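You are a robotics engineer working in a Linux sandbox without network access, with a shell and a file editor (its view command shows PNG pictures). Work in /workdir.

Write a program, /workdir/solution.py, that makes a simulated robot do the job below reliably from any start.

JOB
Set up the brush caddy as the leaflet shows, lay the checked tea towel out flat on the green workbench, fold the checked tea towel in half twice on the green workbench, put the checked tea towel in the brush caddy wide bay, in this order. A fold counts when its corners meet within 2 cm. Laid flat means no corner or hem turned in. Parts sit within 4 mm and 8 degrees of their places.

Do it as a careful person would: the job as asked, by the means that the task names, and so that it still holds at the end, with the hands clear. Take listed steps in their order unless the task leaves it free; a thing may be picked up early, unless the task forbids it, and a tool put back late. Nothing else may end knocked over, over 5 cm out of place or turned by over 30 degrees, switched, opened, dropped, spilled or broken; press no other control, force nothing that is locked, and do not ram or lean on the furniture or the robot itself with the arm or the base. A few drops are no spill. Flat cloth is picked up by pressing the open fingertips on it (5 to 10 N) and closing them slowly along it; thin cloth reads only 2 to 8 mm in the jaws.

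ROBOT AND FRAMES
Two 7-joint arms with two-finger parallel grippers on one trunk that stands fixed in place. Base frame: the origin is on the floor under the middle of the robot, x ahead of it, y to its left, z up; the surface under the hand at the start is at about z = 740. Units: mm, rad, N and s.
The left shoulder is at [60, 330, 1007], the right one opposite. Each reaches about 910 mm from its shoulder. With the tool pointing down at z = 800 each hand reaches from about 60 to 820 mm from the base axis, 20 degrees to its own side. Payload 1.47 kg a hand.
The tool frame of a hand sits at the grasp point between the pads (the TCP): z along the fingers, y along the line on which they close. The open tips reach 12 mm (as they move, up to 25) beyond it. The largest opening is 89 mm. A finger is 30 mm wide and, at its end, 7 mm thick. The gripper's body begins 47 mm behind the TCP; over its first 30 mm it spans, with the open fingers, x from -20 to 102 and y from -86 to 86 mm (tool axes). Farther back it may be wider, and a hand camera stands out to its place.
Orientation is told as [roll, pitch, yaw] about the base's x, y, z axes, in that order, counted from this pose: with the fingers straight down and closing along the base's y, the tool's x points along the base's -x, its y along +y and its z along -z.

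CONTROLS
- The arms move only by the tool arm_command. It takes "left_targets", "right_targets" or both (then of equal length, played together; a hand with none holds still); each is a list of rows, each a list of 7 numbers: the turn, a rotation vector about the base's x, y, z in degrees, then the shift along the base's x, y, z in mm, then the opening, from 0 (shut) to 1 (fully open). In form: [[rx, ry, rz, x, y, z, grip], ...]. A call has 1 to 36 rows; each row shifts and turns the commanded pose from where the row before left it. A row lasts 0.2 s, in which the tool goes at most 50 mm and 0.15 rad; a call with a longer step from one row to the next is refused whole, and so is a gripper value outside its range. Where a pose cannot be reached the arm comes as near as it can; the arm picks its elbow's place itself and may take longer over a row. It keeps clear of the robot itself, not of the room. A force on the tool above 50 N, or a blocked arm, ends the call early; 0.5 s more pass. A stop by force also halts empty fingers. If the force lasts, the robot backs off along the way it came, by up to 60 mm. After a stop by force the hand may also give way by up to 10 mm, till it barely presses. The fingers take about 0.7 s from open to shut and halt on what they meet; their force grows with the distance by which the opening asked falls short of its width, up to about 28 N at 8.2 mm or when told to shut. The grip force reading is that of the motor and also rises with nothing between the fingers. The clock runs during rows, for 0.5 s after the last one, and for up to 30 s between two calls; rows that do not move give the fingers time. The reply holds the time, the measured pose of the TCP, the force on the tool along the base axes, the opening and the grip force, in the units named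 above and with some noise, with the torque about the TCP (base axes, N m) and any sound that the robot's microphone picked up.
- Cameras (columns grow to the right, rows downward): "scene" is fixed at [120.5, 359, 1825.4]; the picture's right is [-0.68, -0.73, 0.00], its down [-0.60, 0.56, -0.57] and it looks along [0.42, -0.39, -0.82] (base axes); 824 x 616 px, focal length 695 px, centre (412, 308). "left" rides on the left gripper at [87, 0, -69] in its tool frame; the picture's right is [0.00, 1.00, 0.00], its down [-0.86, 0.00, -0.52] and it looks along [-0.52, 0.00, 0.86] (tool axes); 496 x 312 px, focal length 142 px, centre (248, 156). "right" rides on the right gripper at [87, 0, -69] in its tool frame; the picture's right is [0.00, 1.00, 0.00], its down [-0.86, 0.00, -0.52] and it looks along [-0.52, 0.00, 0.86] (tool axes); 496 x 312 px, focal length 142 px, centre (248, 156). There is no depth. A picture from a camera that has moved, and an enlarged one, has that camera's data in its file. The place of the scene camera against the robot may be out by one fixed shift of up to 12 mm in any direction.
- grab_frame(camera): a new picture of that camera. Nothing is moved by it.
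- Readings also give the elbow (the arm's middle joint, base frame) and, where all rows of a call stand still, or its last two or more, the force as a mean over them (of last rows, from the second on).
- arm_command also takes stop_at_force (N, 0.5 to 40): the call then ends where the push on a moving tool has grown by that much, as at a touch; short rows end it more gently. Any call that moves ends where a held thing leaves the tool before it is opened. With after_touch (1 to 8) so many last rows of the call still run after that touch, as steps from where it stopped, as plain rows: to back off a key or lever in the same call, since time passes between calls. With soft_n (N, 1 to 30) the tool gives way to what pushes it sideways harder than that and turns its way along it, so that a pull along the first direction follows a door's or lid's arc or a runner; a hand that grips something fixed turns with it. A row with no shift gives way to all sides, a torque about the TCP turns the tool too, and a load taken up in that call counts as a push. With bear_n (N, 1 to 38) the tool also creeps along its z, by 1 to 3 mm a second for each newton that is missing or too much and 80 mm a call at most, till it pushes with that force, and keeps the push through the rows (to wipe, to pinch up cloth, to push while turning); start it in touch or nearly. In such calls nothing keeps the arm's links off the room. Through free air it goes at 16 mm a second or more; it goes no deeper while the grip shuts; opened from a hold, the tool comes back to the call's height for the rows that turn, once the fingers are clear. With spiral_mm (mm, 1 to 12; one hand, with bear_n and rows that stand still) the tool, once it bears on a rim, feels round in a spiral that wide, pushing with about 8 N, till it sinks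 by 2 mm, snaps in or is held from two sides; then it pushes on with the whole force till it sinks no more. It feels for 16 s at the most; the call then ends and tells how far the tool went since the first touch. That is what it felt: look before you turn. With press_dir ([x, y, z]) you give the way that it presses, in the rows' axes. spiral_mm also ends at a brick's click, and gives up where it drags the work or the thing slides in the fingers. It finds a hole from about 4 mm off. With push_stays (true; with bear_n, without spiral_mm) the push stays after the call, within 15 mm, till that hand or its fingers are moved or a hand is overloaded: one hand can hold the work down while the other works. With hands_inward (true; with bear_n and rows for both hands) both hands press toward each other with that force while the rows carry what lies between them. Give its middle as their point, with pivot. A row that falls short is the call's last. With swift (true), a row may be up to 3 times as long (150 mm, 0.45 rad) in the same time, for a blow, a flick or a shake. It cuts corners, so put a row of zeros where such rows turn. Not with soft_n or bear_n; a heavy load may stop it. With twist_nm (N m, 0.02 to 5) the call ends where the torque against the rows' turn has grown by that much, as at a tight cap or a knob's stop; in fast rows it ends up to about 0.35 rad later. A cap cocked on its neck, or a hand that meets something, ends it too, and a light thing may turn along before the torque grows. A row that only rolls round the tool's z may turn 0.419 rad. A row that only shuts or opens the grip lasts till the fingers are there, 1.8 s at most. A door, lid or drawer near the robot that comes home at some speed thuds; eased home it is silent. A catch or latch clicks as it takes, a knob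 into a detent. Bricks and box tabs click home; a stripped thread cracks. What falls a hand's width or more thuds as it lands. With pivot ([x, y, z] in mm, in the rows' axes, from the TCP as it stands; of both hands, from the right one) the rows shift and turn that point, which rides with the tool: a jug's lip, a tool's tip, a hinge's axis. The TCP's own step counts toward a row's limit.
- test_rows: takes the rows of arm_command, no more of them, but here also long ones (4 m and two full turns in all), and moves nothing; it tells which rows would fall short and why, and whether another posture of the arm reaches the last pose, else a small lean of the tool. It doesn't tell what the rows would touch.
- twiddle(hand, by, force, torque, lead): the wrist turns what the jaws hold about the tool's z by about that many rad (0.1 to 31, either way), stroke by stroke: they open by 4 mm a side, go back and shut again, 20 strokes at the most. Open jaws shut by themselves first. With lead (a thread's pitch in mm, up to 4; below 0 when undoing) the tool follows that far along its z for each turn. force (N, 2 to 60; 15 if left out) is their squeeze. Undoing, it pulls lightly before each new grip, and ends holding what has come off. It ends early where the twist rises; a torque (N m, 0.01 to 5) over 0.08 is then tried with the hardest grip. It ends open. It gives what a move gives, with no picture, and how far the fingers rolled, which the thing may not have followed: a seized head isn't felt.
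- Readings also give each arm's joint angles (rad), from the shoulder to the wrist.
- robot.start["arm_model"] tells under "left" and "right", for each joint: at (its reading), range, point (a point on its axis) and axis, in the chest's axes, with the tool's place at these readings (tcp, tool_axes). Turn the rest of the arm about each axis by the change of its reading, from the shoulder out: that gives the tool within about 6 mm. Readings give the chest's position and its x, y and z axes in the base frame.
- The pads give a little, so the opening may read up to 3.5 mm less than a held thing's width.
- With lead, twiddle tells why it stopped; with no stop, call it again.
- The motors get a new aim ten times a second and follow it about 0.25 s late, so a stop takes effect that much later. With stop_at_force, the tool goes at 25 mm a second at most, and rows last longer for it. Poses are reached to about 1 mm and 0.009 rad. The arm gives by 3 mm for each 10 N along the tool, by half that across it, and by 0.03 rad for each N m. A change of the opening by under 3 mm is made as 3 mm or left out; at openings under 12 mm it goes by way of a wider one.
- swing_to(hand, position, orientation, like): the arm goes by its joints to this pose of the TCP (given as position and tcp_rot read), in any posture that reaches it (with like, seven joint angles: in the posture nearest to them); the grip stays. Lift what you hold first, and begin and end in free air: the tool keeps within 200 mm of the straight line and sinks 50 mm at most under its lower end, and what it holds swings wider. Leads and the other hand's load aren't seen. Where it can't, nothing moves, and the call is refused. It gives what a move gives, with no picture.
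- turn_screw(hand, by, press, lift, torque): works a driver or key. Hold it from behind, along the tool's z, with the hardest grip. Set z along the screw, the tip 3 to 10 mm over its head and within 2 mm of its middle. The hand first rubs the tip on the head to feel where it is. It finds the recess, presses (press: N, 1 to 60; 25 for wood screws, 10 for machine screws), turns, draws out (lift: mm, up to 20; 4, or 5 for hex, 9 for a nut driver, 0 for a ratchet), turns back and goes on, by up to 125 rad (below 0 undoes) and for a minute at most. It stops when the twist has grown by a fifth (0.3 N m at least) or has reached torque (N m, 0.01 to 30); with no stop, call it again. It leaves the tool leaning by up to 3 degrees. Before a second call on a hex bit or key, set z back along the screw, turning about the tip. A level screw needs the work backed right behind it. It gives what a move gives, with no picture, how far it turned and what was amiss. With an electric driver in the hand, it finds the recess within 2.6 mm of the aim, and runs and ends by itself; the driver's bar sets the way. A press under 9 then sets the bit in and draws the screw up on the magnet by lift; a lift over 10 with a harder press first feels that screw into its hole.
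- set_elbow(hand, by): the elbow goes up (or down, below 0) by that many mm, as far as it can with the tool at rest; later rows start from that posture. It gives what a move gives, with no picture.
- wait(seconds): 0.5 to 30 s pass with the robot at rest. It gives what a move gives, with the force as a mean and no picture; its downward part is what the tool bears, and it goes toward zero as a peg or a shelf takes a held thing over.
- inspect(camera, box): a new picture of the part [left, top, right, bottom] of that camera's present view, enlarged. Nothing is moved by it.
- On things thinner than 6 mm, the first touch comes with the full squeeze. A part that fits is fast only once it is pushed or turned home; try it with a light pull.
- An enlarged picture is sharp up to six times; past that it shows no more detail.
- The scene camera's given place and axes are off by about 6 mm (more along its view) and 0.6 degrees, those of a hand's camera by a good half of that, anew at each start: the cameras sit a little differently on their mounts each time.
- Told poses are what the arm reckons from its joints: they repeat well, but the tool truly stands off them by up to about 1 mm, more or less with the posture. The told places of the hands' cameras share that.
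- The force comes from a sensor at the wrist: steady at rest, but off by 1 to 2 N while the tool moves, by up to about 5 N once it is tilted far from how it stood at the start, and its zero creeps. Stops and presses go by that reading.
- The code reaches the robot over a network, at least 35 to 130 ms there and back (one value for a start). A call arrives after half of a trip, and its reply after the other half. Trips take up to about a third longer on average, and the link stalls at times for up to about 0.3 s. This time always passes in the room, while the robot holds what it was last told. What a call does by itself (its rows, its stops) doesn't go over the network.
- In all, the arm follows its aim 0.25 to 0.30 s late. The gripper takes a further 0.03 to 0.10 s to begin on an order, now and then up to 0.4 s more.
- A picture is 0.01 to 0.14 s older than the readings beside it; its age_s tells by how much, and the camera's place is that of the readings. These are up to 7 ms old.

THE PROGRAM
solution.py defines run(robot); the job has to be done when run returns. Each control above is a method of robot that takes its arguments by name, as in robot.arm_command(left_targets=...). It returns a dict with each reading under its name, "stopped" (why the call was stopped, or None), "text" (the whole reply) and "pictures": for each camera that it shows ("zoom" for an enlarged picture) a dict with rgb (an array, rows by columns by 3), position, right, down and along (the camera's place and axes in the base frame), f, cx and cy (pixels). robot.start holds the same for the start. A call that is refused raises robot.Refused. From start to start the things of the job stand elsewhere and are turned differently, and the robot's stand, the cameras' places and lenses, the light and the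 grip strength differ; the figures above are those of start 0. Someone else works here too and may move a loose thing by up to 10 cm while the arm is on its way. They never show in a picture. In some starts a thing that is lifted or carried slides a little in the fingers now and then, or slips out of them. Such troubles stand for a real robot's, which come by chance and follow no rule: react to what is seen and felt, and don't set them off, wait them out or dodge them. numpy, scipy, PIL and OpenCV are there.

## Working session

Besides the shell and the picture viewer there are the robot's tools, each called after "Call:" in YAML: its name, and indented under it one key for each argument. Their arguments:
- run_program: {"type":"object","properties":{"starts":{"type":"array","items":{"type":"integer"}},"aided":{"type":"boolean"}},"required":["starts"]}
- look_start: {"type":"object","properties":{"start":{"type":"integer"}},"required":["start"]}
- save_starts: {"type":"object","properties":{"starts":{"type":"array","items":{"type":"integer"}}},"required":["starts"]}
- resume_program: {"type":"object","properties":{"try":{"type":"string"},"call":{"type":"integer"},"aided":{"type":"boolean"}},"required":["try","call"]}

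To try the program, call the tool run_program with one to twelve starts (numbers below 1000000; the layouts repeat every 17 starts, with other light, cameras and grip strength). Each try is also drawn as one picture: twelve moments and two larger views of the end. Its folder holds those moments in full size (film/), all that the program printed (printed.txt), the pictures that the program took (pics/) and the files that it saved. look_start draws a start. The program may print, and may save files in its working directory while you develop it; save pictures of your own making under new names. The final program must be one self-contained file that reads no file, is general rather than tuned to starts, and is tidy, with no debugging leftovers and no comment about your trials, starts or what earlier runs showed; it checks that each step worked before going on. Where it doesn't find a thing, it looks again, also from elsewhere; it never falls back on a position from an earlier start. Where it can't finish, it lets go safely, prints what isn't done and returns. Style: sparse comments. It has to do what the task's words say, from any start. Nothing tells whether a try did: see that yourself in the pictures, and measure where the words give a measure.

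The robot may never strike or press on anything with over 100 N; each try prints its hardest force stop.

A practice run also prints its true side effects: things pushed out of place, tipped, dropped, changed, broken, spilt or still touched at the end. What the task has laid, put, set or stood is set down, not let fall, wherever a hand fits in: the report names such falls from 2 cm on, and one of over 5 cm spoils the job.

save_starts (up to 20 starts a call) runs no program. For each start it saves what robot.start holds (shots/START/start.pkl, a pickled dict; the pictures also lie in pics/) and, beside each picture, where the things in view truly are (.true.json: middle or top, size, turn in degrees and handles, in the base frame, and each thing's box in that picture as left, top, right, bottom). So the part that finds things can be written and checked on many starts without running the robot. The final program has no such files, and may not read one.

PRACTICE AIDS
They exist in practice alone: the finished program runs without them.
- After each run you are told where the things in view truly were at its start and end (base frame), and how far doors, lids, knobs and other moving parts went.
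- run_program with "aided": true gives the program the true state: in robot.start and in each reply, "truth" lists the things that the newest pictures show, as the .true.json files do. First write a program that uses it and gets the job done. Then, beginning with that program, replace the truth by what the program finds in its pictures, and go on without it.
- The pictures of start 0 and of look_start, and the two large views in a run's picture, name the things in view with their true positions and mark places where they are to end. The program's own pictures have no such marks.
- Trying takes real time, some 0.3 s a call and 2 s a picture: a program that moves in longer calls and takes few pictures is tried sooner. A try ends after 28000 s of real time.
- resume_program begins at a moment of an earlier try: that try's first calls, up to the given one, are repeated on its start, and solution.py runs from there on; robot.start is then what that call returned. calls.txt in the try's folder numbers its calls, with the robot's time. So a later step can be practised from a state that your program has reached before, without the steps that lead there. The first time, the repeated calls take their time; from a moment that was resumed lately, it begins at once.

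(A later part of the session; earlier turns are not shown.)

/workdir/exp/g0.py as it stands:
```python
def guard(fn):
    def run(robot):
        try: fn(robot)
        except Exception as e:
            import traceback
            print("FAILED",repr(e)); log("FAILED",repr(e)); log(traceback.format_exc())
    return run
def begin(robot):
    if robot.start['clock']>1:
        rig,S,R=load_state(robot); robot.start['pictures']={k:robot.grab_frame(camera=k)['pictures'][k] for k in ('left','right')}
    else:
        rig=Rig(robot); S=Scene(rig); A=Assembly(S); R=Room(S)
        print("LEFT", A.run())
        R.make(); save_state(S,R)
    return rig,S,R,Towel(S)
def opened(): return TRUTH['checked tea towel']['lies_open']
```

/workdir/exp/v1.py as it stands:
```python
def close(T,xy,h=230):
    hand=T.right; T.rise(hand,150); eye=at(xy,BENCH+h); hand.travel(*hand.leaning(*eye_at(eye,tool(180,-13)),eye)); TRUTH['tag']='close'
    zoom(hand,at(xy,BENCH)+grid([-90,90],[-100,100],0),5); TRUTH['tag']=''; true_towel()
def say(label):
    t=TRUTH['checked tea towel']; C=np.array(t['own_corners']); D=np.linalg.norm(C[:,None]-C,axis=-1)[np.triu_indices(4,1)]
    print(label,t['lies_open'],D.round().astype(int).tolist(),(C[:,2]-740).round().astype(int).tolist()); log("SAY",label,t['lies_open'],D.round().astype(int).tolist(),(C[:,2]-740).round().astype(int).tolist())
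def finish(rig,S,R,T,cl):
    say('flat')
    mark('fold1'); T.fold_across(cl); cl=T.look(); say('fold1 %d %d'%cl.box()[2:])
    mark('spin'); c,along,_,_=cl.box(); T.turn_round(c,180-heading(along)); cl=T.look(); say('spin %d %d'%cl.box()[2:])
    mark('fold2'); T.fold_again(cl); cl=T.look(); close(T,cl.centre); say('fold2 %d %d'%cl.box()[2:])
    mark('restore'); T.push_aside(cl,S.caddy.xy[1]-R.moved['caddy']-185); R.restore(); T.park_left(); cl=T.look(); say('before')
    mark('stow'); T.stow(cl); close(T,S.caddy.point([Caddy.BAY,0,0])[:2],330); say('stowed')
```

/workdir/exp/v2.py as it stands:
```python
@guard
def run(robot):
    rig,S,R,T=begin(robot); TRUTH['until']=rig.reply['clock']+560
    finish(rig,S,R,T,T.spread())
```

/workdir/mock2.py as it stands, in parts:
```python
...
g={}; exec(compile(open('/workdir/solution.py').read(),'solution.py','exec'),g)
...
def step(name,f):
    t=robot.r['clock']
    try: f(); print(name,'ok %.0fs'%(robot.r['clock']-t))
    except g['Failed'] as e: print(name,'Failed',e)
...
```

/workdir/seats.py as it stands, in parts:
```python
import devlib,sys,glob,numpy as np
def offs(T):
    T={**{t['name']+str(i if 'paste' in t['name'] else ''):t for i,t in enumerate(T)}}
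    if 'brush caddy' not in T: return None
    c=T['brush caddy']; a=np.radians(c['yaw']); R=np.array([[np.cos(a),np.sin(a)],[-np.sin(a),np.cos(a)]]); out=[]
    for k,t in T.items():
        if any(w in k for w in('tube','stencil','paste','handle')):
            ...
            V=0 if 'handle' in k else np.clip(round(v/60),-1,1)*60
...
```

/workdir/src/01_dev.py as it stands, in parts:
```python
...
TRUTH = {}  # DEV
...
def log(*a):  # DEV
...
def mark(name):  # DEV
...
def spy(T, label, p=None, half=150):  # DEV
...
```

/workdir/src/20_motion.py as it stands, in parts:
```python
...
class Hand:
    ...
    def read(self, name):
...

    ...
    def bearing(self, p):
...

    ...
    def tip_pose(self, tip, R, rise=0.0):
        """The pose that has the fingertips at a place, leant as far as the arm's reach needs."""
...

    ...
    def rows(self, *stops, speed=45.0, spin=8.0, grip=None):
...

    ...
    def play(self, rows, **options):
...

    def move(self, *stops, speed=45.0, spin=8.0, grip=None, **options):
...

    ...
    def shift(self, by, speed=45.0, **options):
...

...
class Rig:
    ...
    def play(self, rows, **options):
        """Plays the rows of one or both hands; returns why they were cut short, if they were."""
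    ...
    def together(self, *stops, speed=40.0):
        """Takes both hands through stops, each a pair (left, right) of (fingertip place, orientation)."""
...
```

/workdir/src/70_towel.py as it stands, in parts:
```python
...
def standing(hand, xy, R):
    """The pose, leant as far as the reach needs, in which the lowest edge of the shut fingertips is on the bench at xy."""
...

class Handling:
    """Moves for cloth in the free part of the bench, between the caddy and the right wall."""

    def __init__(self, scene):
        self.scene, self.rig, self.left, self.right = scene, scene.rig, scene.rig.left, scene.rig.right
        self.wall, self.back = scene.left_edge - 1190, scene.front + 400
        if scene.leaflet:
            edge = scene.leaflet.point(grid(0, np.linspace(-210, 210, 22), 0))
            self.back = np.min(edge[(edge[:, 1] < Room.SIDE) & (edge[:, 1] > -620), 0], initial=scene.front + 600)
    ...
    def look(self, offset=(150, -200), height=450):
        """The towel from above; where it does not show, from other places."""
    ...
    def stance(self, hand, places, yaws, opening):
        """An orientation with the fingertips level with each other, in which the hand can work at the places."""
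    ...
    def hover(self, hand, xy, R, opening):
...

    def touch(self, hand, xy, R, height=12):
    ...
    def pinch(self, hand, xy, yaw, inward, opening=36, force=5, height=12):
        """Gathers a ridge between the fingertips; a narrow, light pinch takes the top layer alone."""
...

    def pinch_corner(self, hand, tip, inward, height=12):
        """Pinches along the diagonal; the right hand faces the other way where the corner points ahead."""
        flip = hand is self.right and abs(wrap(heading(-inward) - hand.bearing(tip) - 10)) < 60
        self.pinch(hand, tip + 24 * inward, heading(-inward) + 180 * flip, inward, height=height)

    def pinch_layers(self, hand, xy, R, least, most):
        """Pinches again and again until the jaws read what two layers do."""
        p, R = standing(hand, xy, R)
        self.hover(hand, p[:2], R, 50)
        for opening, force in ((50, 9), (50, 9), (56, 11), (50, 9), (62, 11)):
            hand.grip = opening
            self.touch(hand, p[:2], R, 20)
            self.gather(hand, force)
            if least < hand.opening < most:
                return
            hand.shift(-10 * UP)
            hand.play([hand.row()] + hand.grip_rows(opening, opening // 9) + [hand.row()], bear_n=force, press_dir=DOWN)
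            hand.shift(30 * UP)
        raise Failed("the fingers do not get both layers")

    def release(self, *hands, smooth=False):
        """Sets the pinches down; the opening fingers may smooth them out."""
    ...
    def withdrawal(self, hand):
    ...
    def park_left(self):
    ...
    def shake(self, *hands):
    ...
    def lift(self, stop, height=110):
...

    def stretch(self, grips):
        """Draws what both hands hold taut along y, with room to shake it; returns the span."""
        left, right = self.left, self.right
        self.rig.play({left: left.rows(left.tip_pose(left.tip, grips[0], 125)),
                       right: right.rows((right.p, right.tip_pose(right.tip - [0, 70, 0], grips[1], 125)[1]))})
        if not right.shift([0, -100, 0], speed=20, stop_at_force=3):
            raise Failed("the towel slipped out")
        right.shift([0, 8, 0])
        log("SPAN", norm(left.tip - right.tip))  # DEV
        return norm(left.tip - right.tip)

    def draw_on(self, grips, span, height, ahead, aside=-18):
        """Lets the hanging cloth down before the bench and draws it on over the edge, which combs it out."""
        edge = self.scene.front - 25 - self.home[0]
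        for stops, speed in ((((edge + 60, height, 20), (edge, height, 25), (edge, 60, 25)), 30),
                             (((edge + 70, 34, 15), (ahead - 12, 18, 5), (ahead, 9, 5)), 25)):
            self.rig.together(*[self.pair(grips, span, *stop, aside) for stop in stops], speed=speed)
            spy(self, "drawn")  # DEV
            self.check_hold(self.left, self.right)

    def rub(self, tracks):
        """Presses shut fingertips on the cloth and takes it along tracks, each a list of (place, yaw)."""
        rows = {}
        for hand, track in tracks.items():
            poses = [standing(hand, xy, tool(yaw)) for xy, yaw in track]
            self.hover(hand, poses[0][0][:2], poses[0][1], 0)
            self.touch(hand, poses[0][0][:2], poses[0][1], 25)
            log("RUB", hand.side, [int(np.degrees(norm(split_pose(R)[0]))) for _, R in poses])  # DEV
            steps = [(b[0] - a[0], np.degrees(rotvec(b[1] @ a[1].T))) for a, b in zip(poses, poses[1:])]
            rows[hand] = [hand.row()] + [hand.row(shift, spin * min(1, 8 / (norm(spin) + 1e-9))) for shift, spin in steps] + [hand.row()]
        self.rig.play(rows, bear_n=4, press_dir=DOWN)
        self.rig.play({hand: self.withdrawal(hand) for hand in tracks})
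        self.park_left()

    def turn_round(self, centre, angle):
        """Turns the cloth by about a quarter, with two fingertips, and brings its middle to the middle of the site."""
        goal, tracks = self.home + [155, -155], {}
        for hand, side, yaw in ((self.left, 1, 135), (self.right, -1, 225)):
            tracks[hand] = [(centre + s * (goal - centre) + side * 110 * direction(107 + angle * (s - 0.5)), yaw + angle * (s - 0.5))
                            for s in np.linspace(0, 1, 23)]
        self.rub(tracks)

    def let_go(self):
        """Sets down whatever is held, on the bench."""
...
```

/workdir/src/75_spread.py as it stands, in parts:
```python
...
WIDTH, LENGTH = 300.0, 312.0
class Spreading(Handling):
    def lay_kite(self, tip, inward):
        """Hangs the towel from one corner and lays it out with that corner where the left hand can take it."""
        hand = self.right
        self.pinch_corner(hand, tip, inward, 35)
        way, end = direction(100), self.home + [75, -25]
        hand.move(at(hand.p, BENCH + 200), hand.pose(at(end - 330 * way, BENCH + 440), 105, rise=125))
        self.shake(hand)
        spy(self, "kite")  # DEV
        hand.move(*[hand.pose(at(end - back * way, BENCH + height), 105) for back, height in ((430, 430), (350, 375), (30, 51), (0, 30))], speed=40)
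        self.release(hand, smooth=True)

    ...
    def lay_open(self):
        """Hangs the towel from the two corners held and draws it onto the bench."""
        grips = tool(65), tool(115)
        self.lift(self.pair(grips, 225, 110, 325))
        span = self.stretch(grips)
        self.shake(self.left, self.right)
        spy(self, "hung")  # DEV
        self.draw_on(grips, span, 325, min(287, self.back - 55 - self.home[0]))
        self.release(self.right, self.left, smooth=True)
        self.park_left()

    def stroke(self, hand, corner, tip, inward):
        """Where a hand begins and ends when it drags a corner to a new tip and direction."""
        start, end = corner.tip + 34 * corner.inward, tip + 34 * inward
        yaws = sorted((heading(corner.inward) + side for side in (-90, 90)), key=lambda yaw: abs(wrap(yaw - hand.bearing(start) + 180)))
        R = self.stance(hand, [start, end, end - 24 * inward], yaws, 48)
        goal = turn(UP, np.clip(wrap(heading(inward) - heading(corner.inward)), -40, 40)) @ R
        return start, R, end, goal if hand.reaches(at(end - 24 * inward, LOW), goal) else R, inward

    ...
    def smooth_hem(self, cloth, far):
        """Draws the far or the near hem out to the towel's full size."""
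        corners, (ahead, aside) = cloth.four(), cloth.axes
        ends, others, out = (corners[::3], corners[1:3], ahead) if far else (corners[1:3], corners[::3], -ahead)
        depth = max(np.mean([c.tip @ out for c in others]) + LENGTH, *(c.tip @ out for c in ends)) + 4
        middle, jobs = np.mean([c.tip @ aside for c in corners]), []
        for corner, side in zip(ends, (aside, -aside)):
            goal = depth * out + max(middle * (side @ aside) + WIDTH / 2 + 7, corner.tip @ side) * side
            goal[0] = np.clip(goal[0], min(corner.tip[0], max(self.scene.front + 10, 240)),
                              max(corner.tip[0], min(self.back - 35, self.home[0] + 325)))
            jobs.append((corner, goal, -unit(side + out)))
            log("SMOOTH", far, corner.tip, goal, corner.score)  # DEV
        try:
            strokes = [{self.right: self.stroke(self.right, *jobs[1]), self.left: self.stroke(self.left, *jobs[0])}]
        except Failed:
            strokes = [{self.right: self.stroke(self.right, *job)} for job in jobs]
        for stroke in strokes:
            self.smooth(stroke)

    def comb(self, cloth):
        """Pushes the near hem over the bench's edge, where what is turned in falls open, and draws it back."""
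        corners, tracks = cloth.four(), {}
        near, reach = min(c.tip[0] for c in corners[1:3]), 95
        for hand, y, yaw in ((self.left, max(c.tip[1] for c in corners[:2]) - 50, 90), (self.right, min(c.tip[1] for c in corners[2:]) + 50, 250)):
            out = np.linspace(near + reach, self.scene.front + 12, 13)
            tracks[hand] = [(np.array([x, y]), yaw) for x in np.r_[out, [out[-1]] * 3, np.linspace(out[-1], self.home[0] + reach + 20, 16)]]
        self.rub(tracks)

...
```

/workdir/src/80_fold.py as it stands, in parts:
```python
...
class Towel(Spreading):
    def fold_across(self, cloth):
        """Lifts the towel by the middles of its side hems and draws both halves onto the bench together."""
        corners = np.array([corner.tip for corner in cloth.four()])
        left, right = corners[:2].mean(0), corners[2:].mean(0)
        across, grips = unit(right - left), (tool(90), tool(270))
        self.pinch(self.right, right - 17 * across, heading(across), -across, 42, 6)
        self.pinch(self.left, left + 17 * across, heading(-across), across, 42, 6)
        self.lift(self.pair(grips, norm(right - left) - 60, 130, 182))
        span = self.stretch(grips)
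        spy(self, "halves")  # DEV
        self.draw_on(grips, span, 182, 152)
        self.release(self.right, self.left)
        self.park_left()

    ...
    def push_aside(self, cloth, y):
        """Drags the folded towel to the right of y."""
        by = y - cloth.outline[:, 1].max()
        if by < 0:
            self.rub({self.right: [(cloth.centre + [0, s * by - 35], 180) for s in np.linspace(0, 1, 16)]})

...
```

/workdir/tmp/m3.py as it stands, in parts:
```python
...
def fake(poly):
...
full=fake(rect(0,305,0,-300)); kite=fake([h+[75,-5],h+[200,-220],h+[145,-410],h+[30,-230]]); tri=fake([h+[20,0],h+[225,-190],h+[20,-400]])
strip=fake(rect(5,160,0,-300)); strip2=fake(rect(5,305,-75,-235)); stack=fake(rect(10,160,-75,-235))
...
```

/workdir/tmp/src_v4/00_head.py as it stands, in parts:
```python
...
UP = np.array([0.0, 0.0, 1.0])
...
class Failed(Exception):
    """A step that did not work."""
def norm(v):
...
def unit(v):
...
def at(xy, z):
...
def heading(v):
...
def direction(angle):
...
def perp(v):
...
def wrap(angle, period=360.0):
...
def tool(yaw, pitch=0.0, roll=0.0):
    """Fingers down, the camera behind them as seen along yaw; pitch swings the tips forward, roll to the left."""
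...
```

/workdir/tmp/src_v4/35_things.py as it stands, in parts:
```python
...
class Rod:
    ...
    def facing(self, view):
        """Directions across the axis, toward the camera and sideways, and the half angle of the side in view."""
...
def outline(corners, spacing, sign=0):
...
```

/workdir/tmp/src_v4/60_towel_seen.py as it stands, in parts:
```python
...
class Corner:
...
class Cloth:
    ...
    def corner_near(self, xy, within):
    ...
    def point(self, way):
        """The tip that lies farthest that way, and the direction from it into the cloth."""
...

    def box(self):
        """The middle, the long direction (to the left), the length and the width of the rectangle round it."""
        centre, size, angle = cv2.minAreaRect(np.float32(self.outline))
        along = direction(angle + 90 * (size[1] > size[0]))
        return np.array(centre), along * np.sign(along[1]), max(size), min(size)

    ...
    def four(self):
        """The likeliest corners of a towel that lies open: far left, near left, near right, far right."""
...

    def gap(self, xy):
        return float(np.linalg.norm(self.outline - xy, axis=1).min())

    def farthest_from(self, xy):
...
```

View /workdir/tmp/m.png

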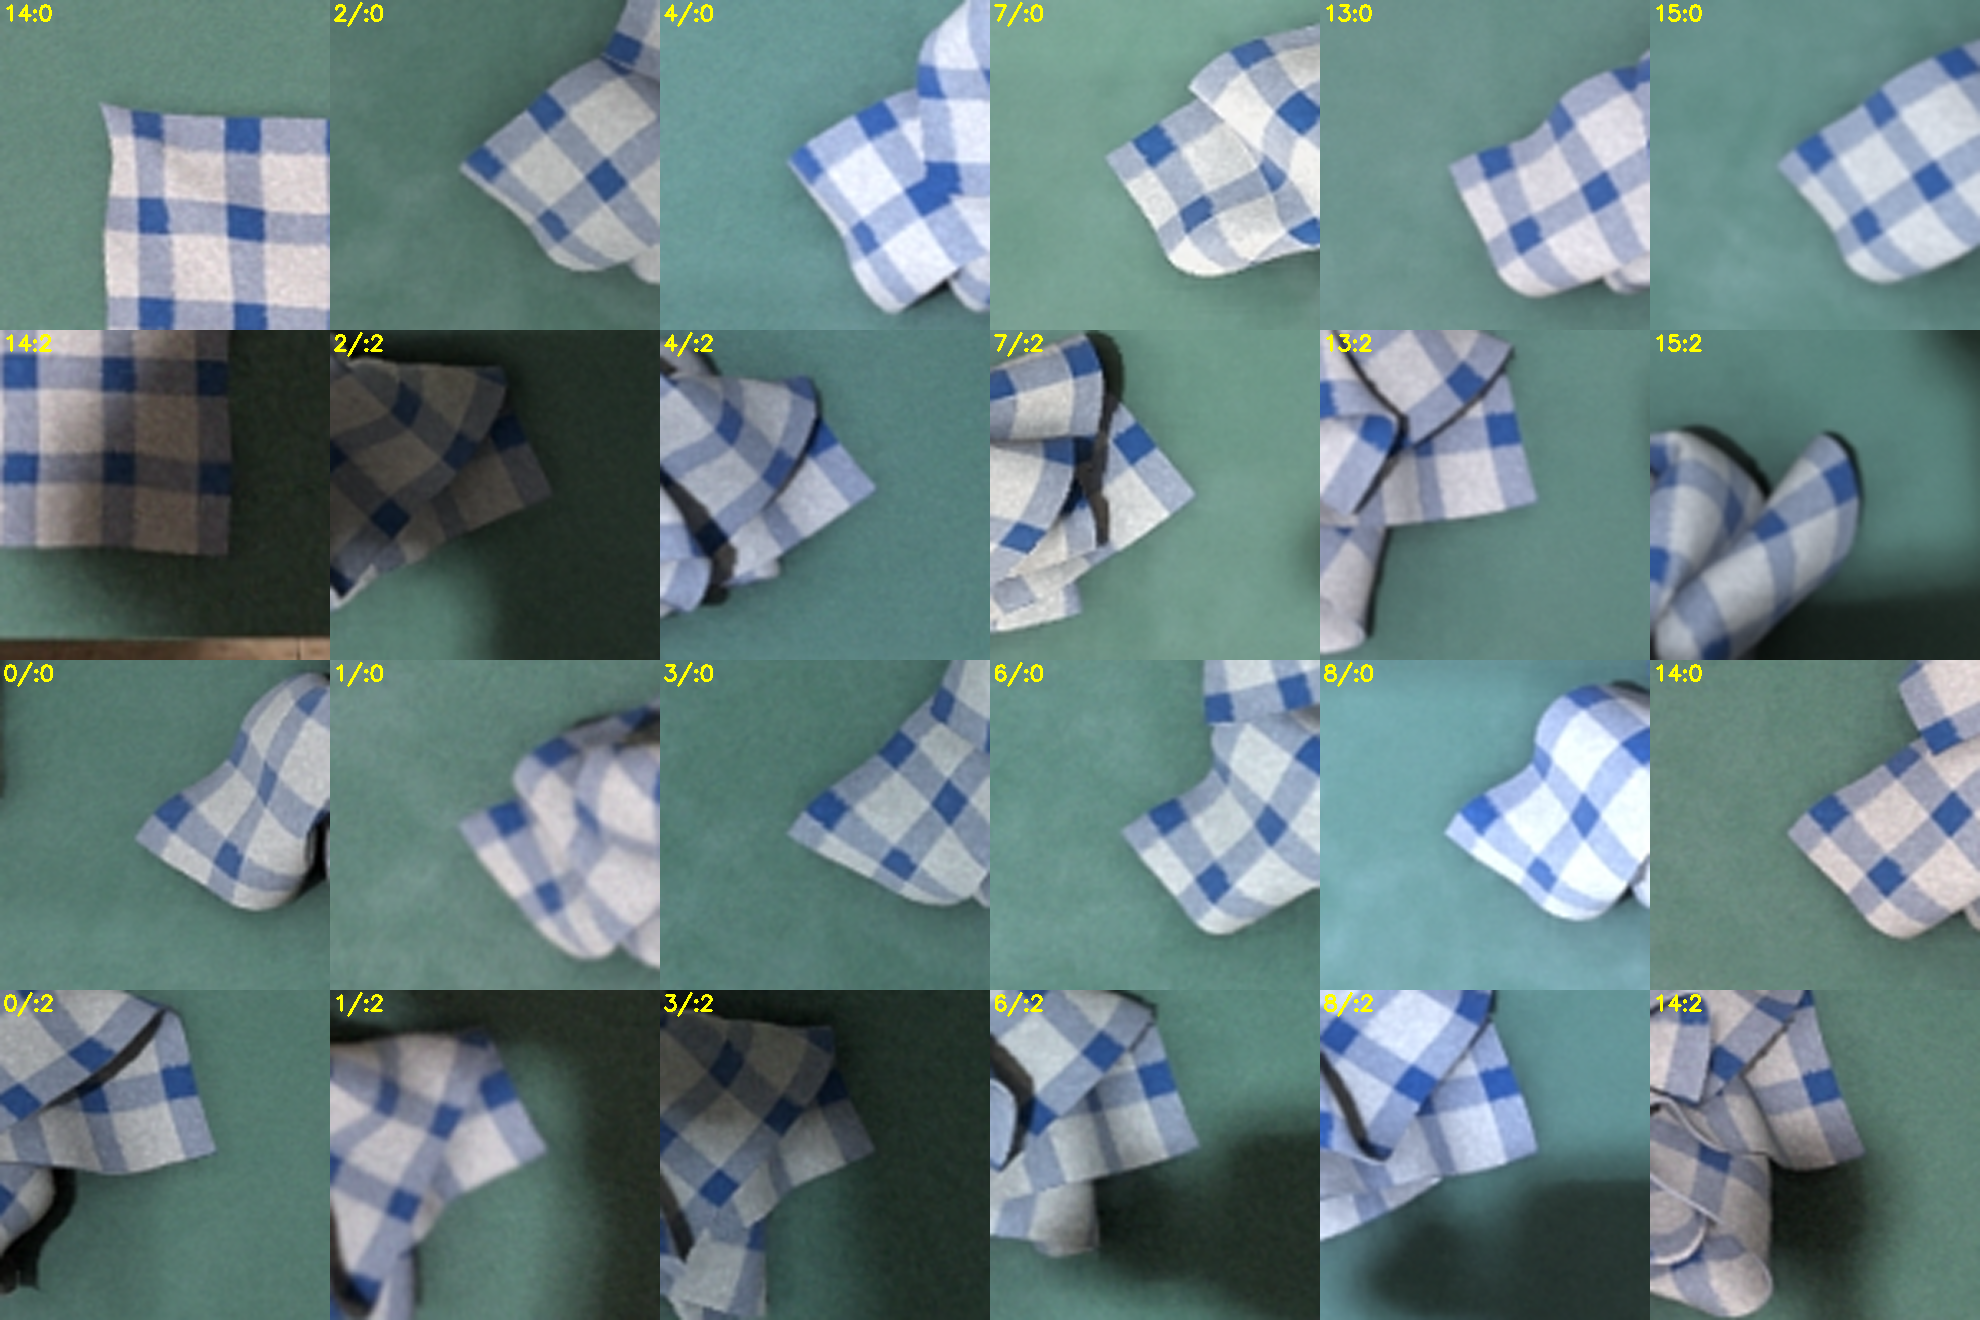

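```bash
cd /workdir && cp -r src tmp/src_v5 && python3 - <<'E'
import re
p='src/60_towel_seen.py'; s=open(p).read()
s=s.replace('''    def box(self):
        """The middle, the long''','''    def ends(self):
        """Two ends that lie far apart, true corners if there are such; the left one first."""
        far = self.farthest_from(self.farthest_from(self.centre))
        ends = [c for c in self.corners if c.score > -0.6]
        for way in np.outer([1, -1], unit(far - self.farthest_from(far))):
            tip, inward = self.point(way)
            ends.append(Corner(tip, [inward] * 2, -0.7))
        pair = max(((a, b) for a in ends for b in ends), key=lambda p: norm(p[0].tip - p[1].tip) + 40 * (p[0].score + p[1].score))
        return sorted(pair, key=lambda c: c.tip[0] / 3 - c.tip[1])

    def box(self):
        """The middle, the long''')
s=s.replace('''    def gap(self, xy):
        return float(np.linalg.norm(self.outline - xy, axis=1).min())
''','''    def frame(self):
        """The corners of the rectangle round it that runs along the weave, in the same order."""
        axes = np.array(self.axes)
        (near, right), (far, left) = np.percentile(self.outline @ axes.T, [1, 99], axis=0)
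        return np.array([[far, left], [near, left], [near, right], [far, right]]) @ axes

    def nearest_to(self, xy):
        return self.outline[np.argmin(np.linalg.norm(self.outline - xy, axis=1))]
''')
open(p,'w').write(s)

p='src/70_towel.py'; s=open(p).read()
s=s.replace('''class Handling:''','''def facing(hand, xy, yaw):
    """Of the two yaws that close along the same line, the one that is farther from the wrist's stop."""
    return yaw + 180 * (abs(wrap(yaw - hand.bearing(xy))) < 90)


class Handling:''')
a=s.index('    def pinch_corner'); b=s.index('    def pinch_layers')
s=s[:a]+'''    def pinch_corner(self, hand, corner, height=12):
        """Pinches a ridge that runs out to the tip."""
        xy = corner.tip + 24 * corner.inward
        self.pinch(hand, xy, facing(hand, xy, heading(corner.inward)), corner.inward, height=height)

    def pinch_hem(self, hand, tip, along, across):
        """Pinches a ridge that runs along one hem of a corner."""
        xy = tip + 24 * along + 22 * across
        self.pinch(hand, xy, facing(hand, xy, heading(along)), along, 38)

'''+s[b:]
a=s.index('    def stretch'); b=s.index('    def draw_on')
s=s[:a]+'''    def stretch(self, grips, most):
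        """Draws what both hands hold taut along y, with room to shake it; returns the span."""
        left, right = self.left, self.right
        by = np.array([0, norm(left.tip - right.tip) - most, 0])
        self.rig.play({left: left.rows(left.tip_pose(left.tip, grips[0], 125)),
                       right: right.rows((right.p, right.tip_pose(right.tip + 0.8 * by, grips[1], 125)[1]))})
        if not right.shift(by, speed=20, stop_at_force=3):
            raise Failed("the towel slipped out")
        right.shift([0, 8, 0])
        log("SPAN", norm(left.tip - right.tip))  # DEV
        return norm(left.tip - right.tip)

'''+s[b:]
s=s.replace('each a list of (place, yaw)."""','each a list of (place, orientation)."""').replace('poses = [standing(hand, xy, tool(yaw)) for xy, yaw in track]','poses = [standing(hand, xy, R) for xy, R in track]')
s=s.replace('107 + angle * (s - 0.5)), yaw + angle * (s - 0.5))','107 + angle * (s - 0.5)), tool(yaw + angle * (s - 0.5)))')
s=s.replace('''    def rub(self, tracks):''','''    def rub(self, tracks, height=25):''').replace('self.touch(hand, poses[0][0][:2], poses[0][1], 25)','self.touch(hand, poses[0][0][:2], poses[0][1], height)')
open(p,'w').write(s)

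p='src/80_fold.py'; s=open(p).read()
s=s.replace('span = self.stretch(grips)','span = self.stretch(grips, 340)').replace('[0, s * by - 35], 180)','[0, s * by - 35], tool(180))')
s=s.replace('across, grips = unit(right - left), (tool(90), tool(270))','across, grips = unit(right - left), (tool(90), tool(270))')
open(p,'w').write(s)

p='src/75_spread.py'; s=open(p).read()
a=s.index('    def lay_kite'); b=s.index('    def stroke')
s=s[:a]+'''    def in_left_reach(self, xy):
        return norm(xy - self.left.chain.shoulder[:2]) < 790

    def draw_out(self, ends):
        """Draws the ends of the heap apart; if the left hand cannot do its part, the right one brings it nearer."""
        length = norm(ends[0].tip - ends[1].tip)
        hands = (self.left, self.right) if self.in_left_reach(ends[0].tip) and length > 170 else (self.right,)
        tracks = {}
        for hand, end, aside, inward in zip(hands, ends, (0, min(length + 110, 380)), (-90, 90)):
            start, goal = end.tip + 12 * end.inward, self.home + [110, -5 - aside]
            yaw, swing = facing(hand, start, heading(end.inward)), np.clip(wrap(inward - heading(end.inward)), -45, 45)
            tracks[hand] = [(start + s * (goal - start), tool(yaw + s * swing)) for s in np.linspace(0, 1, 16)]
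        self.rub(tracks, 35)
        return len(hands) == 2

    def hang(self, grips, most):
        span = min(norm(self.left.tip - self.right.tip), most - 60)
        self.lift(self.pair(grips, span, 110, 325))
        span = self.stretch(grips, most)
        self.shake(self.left, self.right)
        spy(self, "hung")  # DEV
        return span

    def unfurl(self, ends):
        """Hangs the towel from two ends; from a diagonal it is laid down as a triangle and taken by a third corner."""
        left, right = self.left, self.right
        self.pinch_corner(right, ends[1], 25)
        if ends[0].score > -0.3:
            self.pinch_hem(left, ends[0].tip, *sorted(ends[0].hems, key=lambda hem: -hem[0]))
        else:
            self.pinch_corner(left, ends[0], 25)
        grips = tool(120), tool(90)
        span = self.hang(grips, 430)
        if span > 310:
            far = min(300, self.back - 45 - self.home[0])
            self.rig.together(*[self.pair(grips, span - 6, *stop)
                                for stop in ((far, 230), (far - 105, 165), (far - 255, 42), (far - 280, 12))])
            self.release(right)
            head = left.tip[:2]
            cloth = self.look((170, -260), 340)
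            tip, inward = cloth.point(unit(perp(cloth.farthest_from(head) - head)))
            if not 190 < norm(tip - head) < 320:
                raise Failed("no corner came free")
            corner = cloth.corner_near(tip, 5)
            hems = corner.hems if corner and corner.score > -0.4 else [direction(heading(inward) + a) for a in (45, -45)]
            self.pinch_hem(right, tip, *sorted(hems, key=lambda hem: -hem[1]))
            mark("open")  # DEV
            span = self.hang((tool(90), tool(90)), 340)
        self.draw_on((tool(90), tool(90)), span, 325, min(287, self.back - 55 - self.home[0]))
        self.release(right, left, smooth=True)
        self.park_left()

'''+s[b:]
s=s.replace('''        depth = max(np.mean([c.tip @ out for c in others]) + LENGTH, *(c.tip @ out for c in ends)) + 4
''','''        depth = max(np.mean([c.tip @ out for c in others]) + LENGTH, *(c.tip @ out for c in ends)) + 4
        if far:
            depth += max(self.home[0] - 10 - np.mean([c.tip[0] for c in others]), 0)
''')
a=s.index('    def comb')
s=s[:a]+'''    def iron(self, cloth):
        """Pushes the near corners over the bench's edge and draws them back with the fingertips low over them,
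        so that the edge opens what is tucked under."""
        frame, tracks = cloth.frame(), {}
        for hand, corner, side in ((self.left, frame[1], 1), (self.right, frame[2], -1)):
            near = cloth.outline[cloth.outline[:, 0] < corner[0] + 70]
            y = side * np.max(side * near[:, 1], initial=side * corner[1] - 80) - 21 * side
            fold = cloth.outline[np.abs(cloth.outline[:, 1] - y) < 7, 0].min()
            depth = np.clip(fold - corner[0], 20, 60) + 22
            out = np.linspace(fold + depth, self.scene.front + 7, 12)
            back = np.linspace(out[-1], out[-1] + 2 * depth - 15, 12)
            tracks[hand] = [(np.array([x, y]), tool(180, 7)) for x in np.r_[out, [out[-1]] * 3, back]]
            log("IRON", hand.side, fold, y, depth)  # DEV
        self.rub(tracks, 35)

    def brush(self, fold, goal):
        """Glides a fingertip outward just over the cloth, which opens what is folded on top."""
        hand, out = self.right, unit(goal - fold)
        start, end = fold - (norm(goal - fold) + 24) * out, goal + 4 * out
        yaw = facing(hand, start, heading(out) + 90)
        R = self.stance(hand, [start, end], [yaw, yaw + 180], 0)
        self.hover(hand, start, R, 0)
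        self.touch(hand, start, R, 25)
        hand.shift(2.5 * UP)
        hand.move(at(end, hand.p[2]), speed=8)
        hand.shift(-6 * UP, stop_at_force=2.5)
        hand.play(self.withdrawal(hand))

    def tidy(self, cloth, done):
        """The next small repair on a towel that lies nearly open; returns its name, or None if none is left."""
        frame, corners = cloth.frame(), cloth.four()
        gaps = [norm(cloth.nearest_to(xy) - xy) for xy in frame]
        bad = [corner.score < -0.3 and gap > 7 for corner, gap in zip(corners, gaps)]
        log("GAPS", np.array(gaps), bad)  # DEV
        last = done[-1] if done else "iron"
        if len(done) > 9 or done.count("failed") > 1:
            return None
        if last in ("iron", "turn") and (last == "iron" or cloth.area < 0.85 * WIDTH * LENGTH):
            mark("far")  # DEV
            self.smooth_hem(cloth, True)
            return "far"
        if any(bad) and "brush" not in done:
            mark("brush")  # DEV
            for xy in frame[bad]:
                self.brush(cloth.nearest_to(xy), xy)
            return "brush"
        if not any(bad) and "near" not in done[-2:]:
            mark("near")  # DEV
            self.smooth_hem(cloth, False)
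            return "near"
        if (bad[1] or bad[2]) and "iron" not in done[-2:] or "turn" in done[-2:] and "iron" not in done[-2:]:
            mark("iron")  # DEV
            self.iron(cloth)
            return "iron"
        mark("turn")  # DEV
        self.turn_round(cloth.centre, (90 if bad[0] or bad[1] else -90) - heading(cloth.axes[0]))
        return "turn"

    def spread(self):
        """Returns the towel as seen lying flat."""
        drawn, done = False, []
        for _ in range(40):
            if self.rig.reply["clock"] > TRUTH.get("until", 1e9): break  # DEV
            cloth = self.look()
            share = cloth.area / WIDTH / LENGTH
            try:
                if share > 0.65 or done[-1:] == ["iron"]:
                    scores = [corner.score for corner in cloth.four()]
                    log("FOUR", share, np.array(scores), done)  # DEV
                    if share >= 0.965 and min(scores) > -0.05 or share > 0.945 and min(scores) > -0.2 and len(done) >= 2:
                        return cloth
                    done.append(self.tidy(cloth, done))
                    if done[-1]:
                        continue
                done, ends = [], cloth.ends()
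                log("ENDS", *[v for c in ends for v in (c.tip, c.score)])  # DEV
                if not drawn or not self.in_left_reach(ends[0].tip):
                    mark("draw")  # DEV
                    drawn = self.draw_out(ends)
                    continue
                drawn = False
                mark("tri")  # DEV
                self.unfurl(ends)
            except Failed as trouble:
                log("TROUBLE", trouble)  # DEV
                print(f"Looking again: {trouble}.")
                done.append("failed")
                self.let_go()
        raise Failed("the towel does not lie flat")


'''
open(p,'w').write(s)
E
grep -n "\.gap(" src/*.py; cat mock2.py | head -60; cat tmp/m3.py
```

```text
"""Runs the towel moves on a kinematic robot with saved plans."""
import sys,os,pickle; sys.path.insert(0,'/workdir'); sys.path.insert(0,'/workdir/tmp')
import numpy as np,cv2,json
from scipy.spatial.transform import Rotation
n=int(sys.argv[1]); D=f'/workdir/tmp/mock2/x_start{n}'; os.makedirs(D,exist_ok=True); os.chdir(D)
for f in os.listdir('.'): os.remove(f)
g={}; exec(compile(open('/workdir/solution.py').read(),'solution.py','exec'),g)
class Robot:
    class Refused(Exception): pass
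    def __init__(s):
        s.start=pickle.load(open(f'/workdir/shots/{n%17}/start.pkl','rb')); s.r=dict(s.start)
        s.ch={h:g['Chain'](s.start,h) for h in('left','right')}
    def out(s,stopped=None,**k):
        s.r['text']=''; s.r['stopped']=stopped; return dict(s.r,**k)
    def set(s,h,p,R):
        q=s.ch[h].posture(p,R)
        if q is None: print('UNREACHABLE',h,p.round()); return False
        if s.ch[h].solve(p,R) is None: print('tight',h,p.round(),round(g['split_pose'](R)[1]),q.round(1))
        s.r[h+'_joint angles']=q; s.r[h+'_position']=p; s.r[h+'_tcp_rot']=Rotation.from_matrix(R@g['TOOL_DOWN']).as_euler('xyz'); return True
    def arm_command(s,**k):
        stopped=None
        for h in('left','right'):
            rows=k.get(h+'_targets')
            if not rows: continue
            assert 1<=len(rows)<=36
            p=np.array(s.r[h+'_position'],float); R=Rotation.from_euler('xyz',s.r[h+'_tcp_rot']).as_matrix()@g['TOOL_DOWN']
            for r in rows:
                m=3 if k.get('swift') else 1
                assert np.linalg.norm(r[3:6])<=50*m and np.radians(np.linalg.norm(r[:3]))<=0.15*m and 0<=r[6]<=1,r
                p=p+r[3:6]; R=Rotation.from_rotvec(np.radians(r[:3])).as_matrix()@R
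            if 'stop_at_force' in k:
                stopped='touch'; p[2]=max(p[2],766)
                if rows[0][4]<-5: p[1]+=50
            s.set(h,p,R); s.r[h+'_opening']=max(rows[-1][6]*88.8,2)
        s.r['clock']+=0.2*len(rows or k['left_targets'])+0.5
        return s.out(stopped)
    def swing_to(s,hand,position,orientation,like): s.set(hand,np.array(position),Rotation.from_euler('xyz',orientation).as_matrix()@g['TOOL_DOWN']); return s.out()
    def set_elbow(s,**k): return s.out()
    def wait(s,**k): return s.out()
g['note_air']=lambda s:None
class P(g['Plan']):
    def __init__(s,f):
        s.rgb=np.float32(cv2.imread(f.replace('json','png'))[...,::-1]); d=json.load(open(f)); s.origin=np.array(d['origin']); s.d=d
        s.xy=s.origin-np.stack(np.mgrid[:s.rgb.shape[0],:s.rgb.shape[1]],-1); s.seen=s.rgb.sum(-1)>0
def cloth(run,k):
    p=P(f'/workdir/runs/{run}_start{n}/plan{k:02d}.json'); return g['Cloth'](p,p.seen&(p.xy[...,0]>p.xy[...,0].min()+12))
robot=Robot(); rig,S,R=g['load_state'](robot); T=g['Towel'](S)
def step(name,f):
    t=robot.r['clock']
    try: f(); print(name,'ok %.0fs'%(robot.r['clock']-t))
    except g['Failed'] as e: print(name,'Failed',e)
exec(open('/workdir/'+sys.argv[2]).read())
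g['spy']=lambda *a,**k:None
def fake(poly):
    p=g['Plan'].__new__(g['Plan']); p.origin=np.array([T.home[0]+440,-180.]); rows,cols=560,700
    p.xy=p.origin-np.stack(np.mgrid[:rows,:cols],-1); p.seen=np.ones((rows,cols),bool); p.rgb=np.zeros((rows,cols,3),np.float32)+np.float32([60,130,70])
    m=np.zeros((rows,cols),np.uint8); cv2.fillPoly(m,[np.int32((p.origin-np.array(poly))[:,::-1])],1)
    k=((p.xy[...,0]//15)%2+(p.xy[...,1]//15)%2)/2; col=np.float32([220,220,220])*(1-k[...,None])+np.float32([40,70,170])*k[...,None]
    p.rgb[m>0]=col[m>0]; return g['Cloth'](p,p.seen)
h=T.home; print('start',n,'front',round(S.front),'home',h.round(),'back',round(T.back))
rect=lambda x0,x1,y0,y1:[h+[x0,y0],h+[x1,y0],h+[x1,y1],h+[x0,y1]]
full=fake(rect(0,305,0,-300)); kite=fake([h+[75,-5],h+[200,-220],h+[145,-410],h+[30,-230]]); tri=fake([h+[20,0],h+[225,-190],h+[20,-400]])
strip=fake(rect(5,160,0,-300)); strip2=fake(rect(5,305,-75,-235)); stack=fake(rect(10,160,-75,-235))
T.pinch_layers.__func__.__defaults__
old=g['Hand'].opening
T.look=lambda *a:tri
step('kite',lambda:T.lay_kite(h+[150,-300],np.array([0,1.])))
step('tri',lambda:(T.lay_triangle(kite),T.take_side_corner())); step('open',T.lay_open)
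step('far',lambda:T.smooth_hem(full,True)); step('near',lambda:T.smooth_hem(full,False)); step('comb',lambda:T.comb(full))
step('ccw',lambda:T.turn_round(full.centre,90)); step('cw',lambda:T.turn_round(full.centre,-90))
step('fold1',lambda:T.fold_across(full)); step('spin',lambda:T.turn_round(strip.centre,90))
pl=T.pinch_layers; T.pinch_layers=lambda a,b,c,d,e:pl(a,b,c,1,99)
step('fold2',lambda:T.fold_again(strip2)); step('push',lambda:T.push_aside(stack,-400))
S.caddy.xy[1]-=R.moved['caddy']; step('stow',lambda:T.stow(stack))
g['LOG'].flush(); L=[l for l in open('log.txt') if l.startswith('DUET')]
print('least gap',min(float(l.split()[-1]) for l in L),'bad',sum('False' in l for l in L),'of',len(L))
```

```bash
cd /workdir && cat > tmp/m4.py <<'E'
exec(open('/workdir/tmp/m3.py').read().split("T.pinch_layers.__func__")[0])
heap=cloth('077',1); E=heap.ends(); print([(c.tip.round(),round(c.score,2),round(g['heading'](c.inward))) for c in E],np.round(heap.plan.d['truth']['own_corners'])[::2,:2].tolist())
step('draw',lambda:print(T.draw_out(E)))
wide=fake([h+[110,8],h+[160,-42],h+[200,-150],h+[160,-300],h+[110,-350],h+[60,-300],h+[60,-42]]); E=wide.ends()
for c in E: c.score=0
T.look=lambda *a:tri
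step('unfurl',lambda:T.unfurl(E))
step('far',lambda:T.smooth_hem(full,True)); step('iron',lambda:T.iron(full))
for xy in full.frame(): step('brush',lambda:T.brush(xy+18*g['unit'](full.centre-xy),xy))
g['LOG'].flush(); L=[l for l in open('log.txt') if l.startswith('DUET')]
print('least gap',min(float(l.split()[-1]) for l in L),'bad',sum('False' in l for l in L),'of',len(L),[l.strip() for l in open('log.txt') if l.startswith('SPAN')])
E
python3 build.py exp/g0.py exp/v1.py exp/v2.py && for s in 0 1 7 13 14 15; do python3 mock2.py $s tmp/m4.py 2>&1 | tr '\n' ';'; echo; done; python3 seats.py 077
```

```text
2390 lines
start 0 front 252 home [ 285. -245.] back 677;[(array([ 507., -240.]), np.float64(-0.51), -89), (array([ 536., -459.]), np.float64(0.05), 60)] [[506.0, -242.0], [536.0, -459.0]];True;draw ok 20s;unfurl ok 63s;far ok 19s;iron ok 20s;brush ok 9s;brush ok 10s;brush ok 10s;brush ok 10s;least gap 73.87 bad 0 of 25 ['SPAN 372.0', 'SPAN 282.0'];
start 1 front 207 home [ 285. -245.] back 680;[(array([ 363., -346.]), np.float64(-0.33), -93), (array([ 370., -567.]), np.float64(-0.05), 72)] [[366.0, -346.0], [370.0, -567.0]];True;draw ok 24s;unfurl ok 60s;far ok 19s;iron ok 20s;brush ok 9s;brush ok 10s;brush ok 10s;brush ok 10s;least gap 73.87 bad 0 of 26 ['SPAN 372.0', 'SPAN 282.0'];
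start 7 front 252 home [ 285. -245.] back 722;[(array([ 457., -227.]), np.float64(0.37), -101), (array([ 434., -459.]), np.float64(-0.36), 83)] [[459.0, -227.0], [435.0, -459.0]];True;draw ok 23s;unfurl ok 59s;far ok 19s;iron ok 20s;brush ok 9s;brush ok 10s;brush ok 10s;brush ok 10s;least gap 73.87 bad 0 of 25 ['SPAN 372.0', 'SPAN 282.0'];
start 13 front 300 home [ 325. -245.] back 728;[(array([ 558., -326.]), np.float64(0.19), -112), (array([ 548., -546.]), np.float64(0.13), 57)] [[559.0, -327.0], [550.0, -545.0]];False;draw ok 11s;unfurl ok 64s;far ok 19s;iron ok 20s;brush ok 9s;brush ok 10s;brush ok 10s;brush ok 10s;least gap 78.86 bad 0 of 25 ['SPAN 372.0', 'SPAN 282.0'];
start 14 front 300 home [ 325. -245.] back 738;[(array([ 564., -394.]), np.float64(0.17), -96), (array([ 588., -603.]), np.float64(-0.1), 61)] [[564.0, -395.0], [591.0, -603.0]];False;draw ok 15s;unfurl ok 61s;far ok 19s;iron ok 20s;brush ok 9s;brush ok 10s;brush ok 10s;brush ok 10s;least gap 78.86 bad 0 of 25 ['SPAN 372.0', 'SPAN 282.0'];
start 15 front 207 home [ 262. -245.] back 616;[(array([ 428., -339.]), np.float64(0.18), -98), (array([ 464., -546.]), -0.7, 111)] [[428.0, -340.0], [470.0, -546.0]];True;draw ok 23s;unfurl ok 59s;far ok 19s;iron ok 20s;brush ok 9s;brush ok 10s;brush ok 11s;brush ok 10s;least gap 73.88 bad 0 of 25 ['SPAN 372.0', 'SPAN 282.0'];
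runs/077_start0
    over ch 0.6/0 bs 4.3/0 ps 3.7/0 ps 0.9/0 ps 2.4/0 rs 0.9/0 ys 1.0/0 bt 0.8/180 rt 0.9/0 yt 0.9/0
    over ch 0.4/0 bs 3.5/0 ps 3.1/0 ps 1.0/0 ps 1.4/0 rs 0.9/0 ys 0.1/0 bt 0.8/180 rt 1.0/0 yt 0.1/0
runs/077_start1
    over ch 1.1/0 bs 2.7/0 ps 1.8/0 ps 0.6/0 ps 1.8/0 rs 1.0/0 ys 2.8/0 bt 0.3/180 rt 0.1/0 yt 0.1/0
    over ch 0.6/0 bs 2.7/0 ps 0.9/0 ps 1.2/0 ps 1.6/0 rs 1.0/0 ys 2.2/0 bt 0.3/180 rt 1.0/0 yt 1.1/0
runs/077_start10
    over ch 1.4/0 bs 1.2/0 ps 1.6/0 ps 0.9/0 ps 1.1/0 rs 0.6/0 ys 1.1/0 bt 1.6/0 rt 1.4/0 yt 1.1/180
    over ch 1.0/0 bs 1.9/0 ps 1.2/0 ps 2.3/0 ps 1.4/0 rs 1.8/0 ys 0.7/0 bt 0.3/0 rt 0.4/0 yt 0.4/180
runs/077_start13
    over ch 0.4/0 bs 2.5/0 ps 1.9/0 ps 1.4/0 ps 1.3/0 rs 1.5/0 ys 3.0/0 bt 0.3/0 rt 1.0/0 yt 0.1/0
    over ch 0.4/0 bs 2.5/0 ps 0.6/0 ps 1.4/0 ps 2.2/0 rs 1.1/0 ys 2.3/0 bt 1.2/0 rt 0.1/0 yt 1.1/0
runs/077_start14
    over ch 0.6/0 bs 1.4/0 ps 1.8/0 ps 0.9/0 ps 0.4/0 rs 2.0/0 ys 2.0/0 bt 0.9/0 rt 0.8/0 yt 0.1/0
    close ch 0.6/0 bs 2.2/0 ps 1.8/0 ps 1.7/0 ps 1.4/0 rs 0.8/0 ys 1.0/0 bt 1.3/0 rt 0.8/0 yt 0.1/0
runs/077_start15
    over ch 1.0/0 bs 0.9/0 ps 1.5/0 ps 1.0/0 ps 1.7/0 rs 1.6/0 ys 0.8/0 bt 0.9/0 rt 0.8/0 yt 0.7/0
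    over ch 0.2/0 bs 1.4/0 ps 1.5/0 ps 0.5/0 ps 1.7/0 rs 1.6/0 ys 0.8/0 bt 1.4/0 rt 0.8/0 yt 0.5/0
runs/077_start2
    over ch 1.2/0 bs 1.1/0 ps 1.5/0 ps 0.8/0 ps 1.1/0 rs 2.7/0 ys 1.5/0 bt 0.4/180 rt 1.1/0 yt 0.4/0
    over ch 0.2/0 bs 1.8/0 ps 2.1/0 ps 0.8/0 ps 1.1/0 rs 2.7/0 ys 1.5/0 bt 1.1/180 rt 0.6/0 yt 0.4/0
runs/077_start3
    over ch 1.6/0 bs 0.3/0 ps 1.7/0 ps 2.5/0 ps 1.2/0 rs 1.6/0 ys 0.4/0 bt 1.3/0 rt 0.6/0 yt 0.7/0
    over ch 0.6/0 bs 1.3/0 ps 1.1/0 ps 2.1/0 ps 1.4/0 rs 0.6/0 ys 1.3/0 bt 1.1/0 rt 0.4/0 yt 0.4/0
runs/077_start4
    over ch 1.1/0 bs 2.9/0 ps 2.6/0 ps 1.7/0 ps 1.0/0 rs 1.2/0 ys 1.3/0 bt 0.1/0 rt 0.8/0 yt 0.9/0
    over ch 0.4/0 bs 2.9/0 ps 1.9/0 ps 0.9/0 ps 1.0/0 rs 1.2/0 ys 2.2/0 bt 0.1/0 rt 0.9/0 yt 0.1/0
runs/077_start6
    over ch 1.2/0 bs 1.9/0 ps 1.7/0 ps 0.6/0 ps 2.2/0 rs 1.6/0 ys 1.7/0 bt 1.3/0 rt 0.4/0 yt 1.1/0
    over ch 1.2/0 bs 1.9/0 ps 0.7/0 ps 0.6/0 ps 2.2/0 rs 1.6/0 ys 1.7/0 bt 1.3/0 rt 0.4/0 yt 0.7/0
runs/077_start7
    over ch 0.4/0 bs 0.9/0 ps 0.4/0 ps 1.2/0 ps 0.6/0 rs 4.4/0 ys 1.2/0 bt 0.6/0 rt 1.3/0 yt 1.2/0
    over ch 1.2/0 bs 2.1/0 ps 1.8/0 ps 1.8/0 ps 2.1/0 rs 4.7/0 ys 1.0/0 bt 1.2/0 rt 0.7/0 yt 0.7/0
runs/077_start8
    over ch 0.8/0 bs 1.8/0 ps 2.6/0 ps 1.6/0 ps 0.8/0 rs 1.2/0 ys 0.4/0 bt 1.1/180 rt 1.2/0 yt 0.4/0
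    over ch 1.2/0 bs 2.0/0 ps 2.6/0 ps 1.6/0 ps 1.0/0 rs 1.2/0 ys 0.4/0 bt 1.1/180 rt 1.2/0 yt 0.4/0
```

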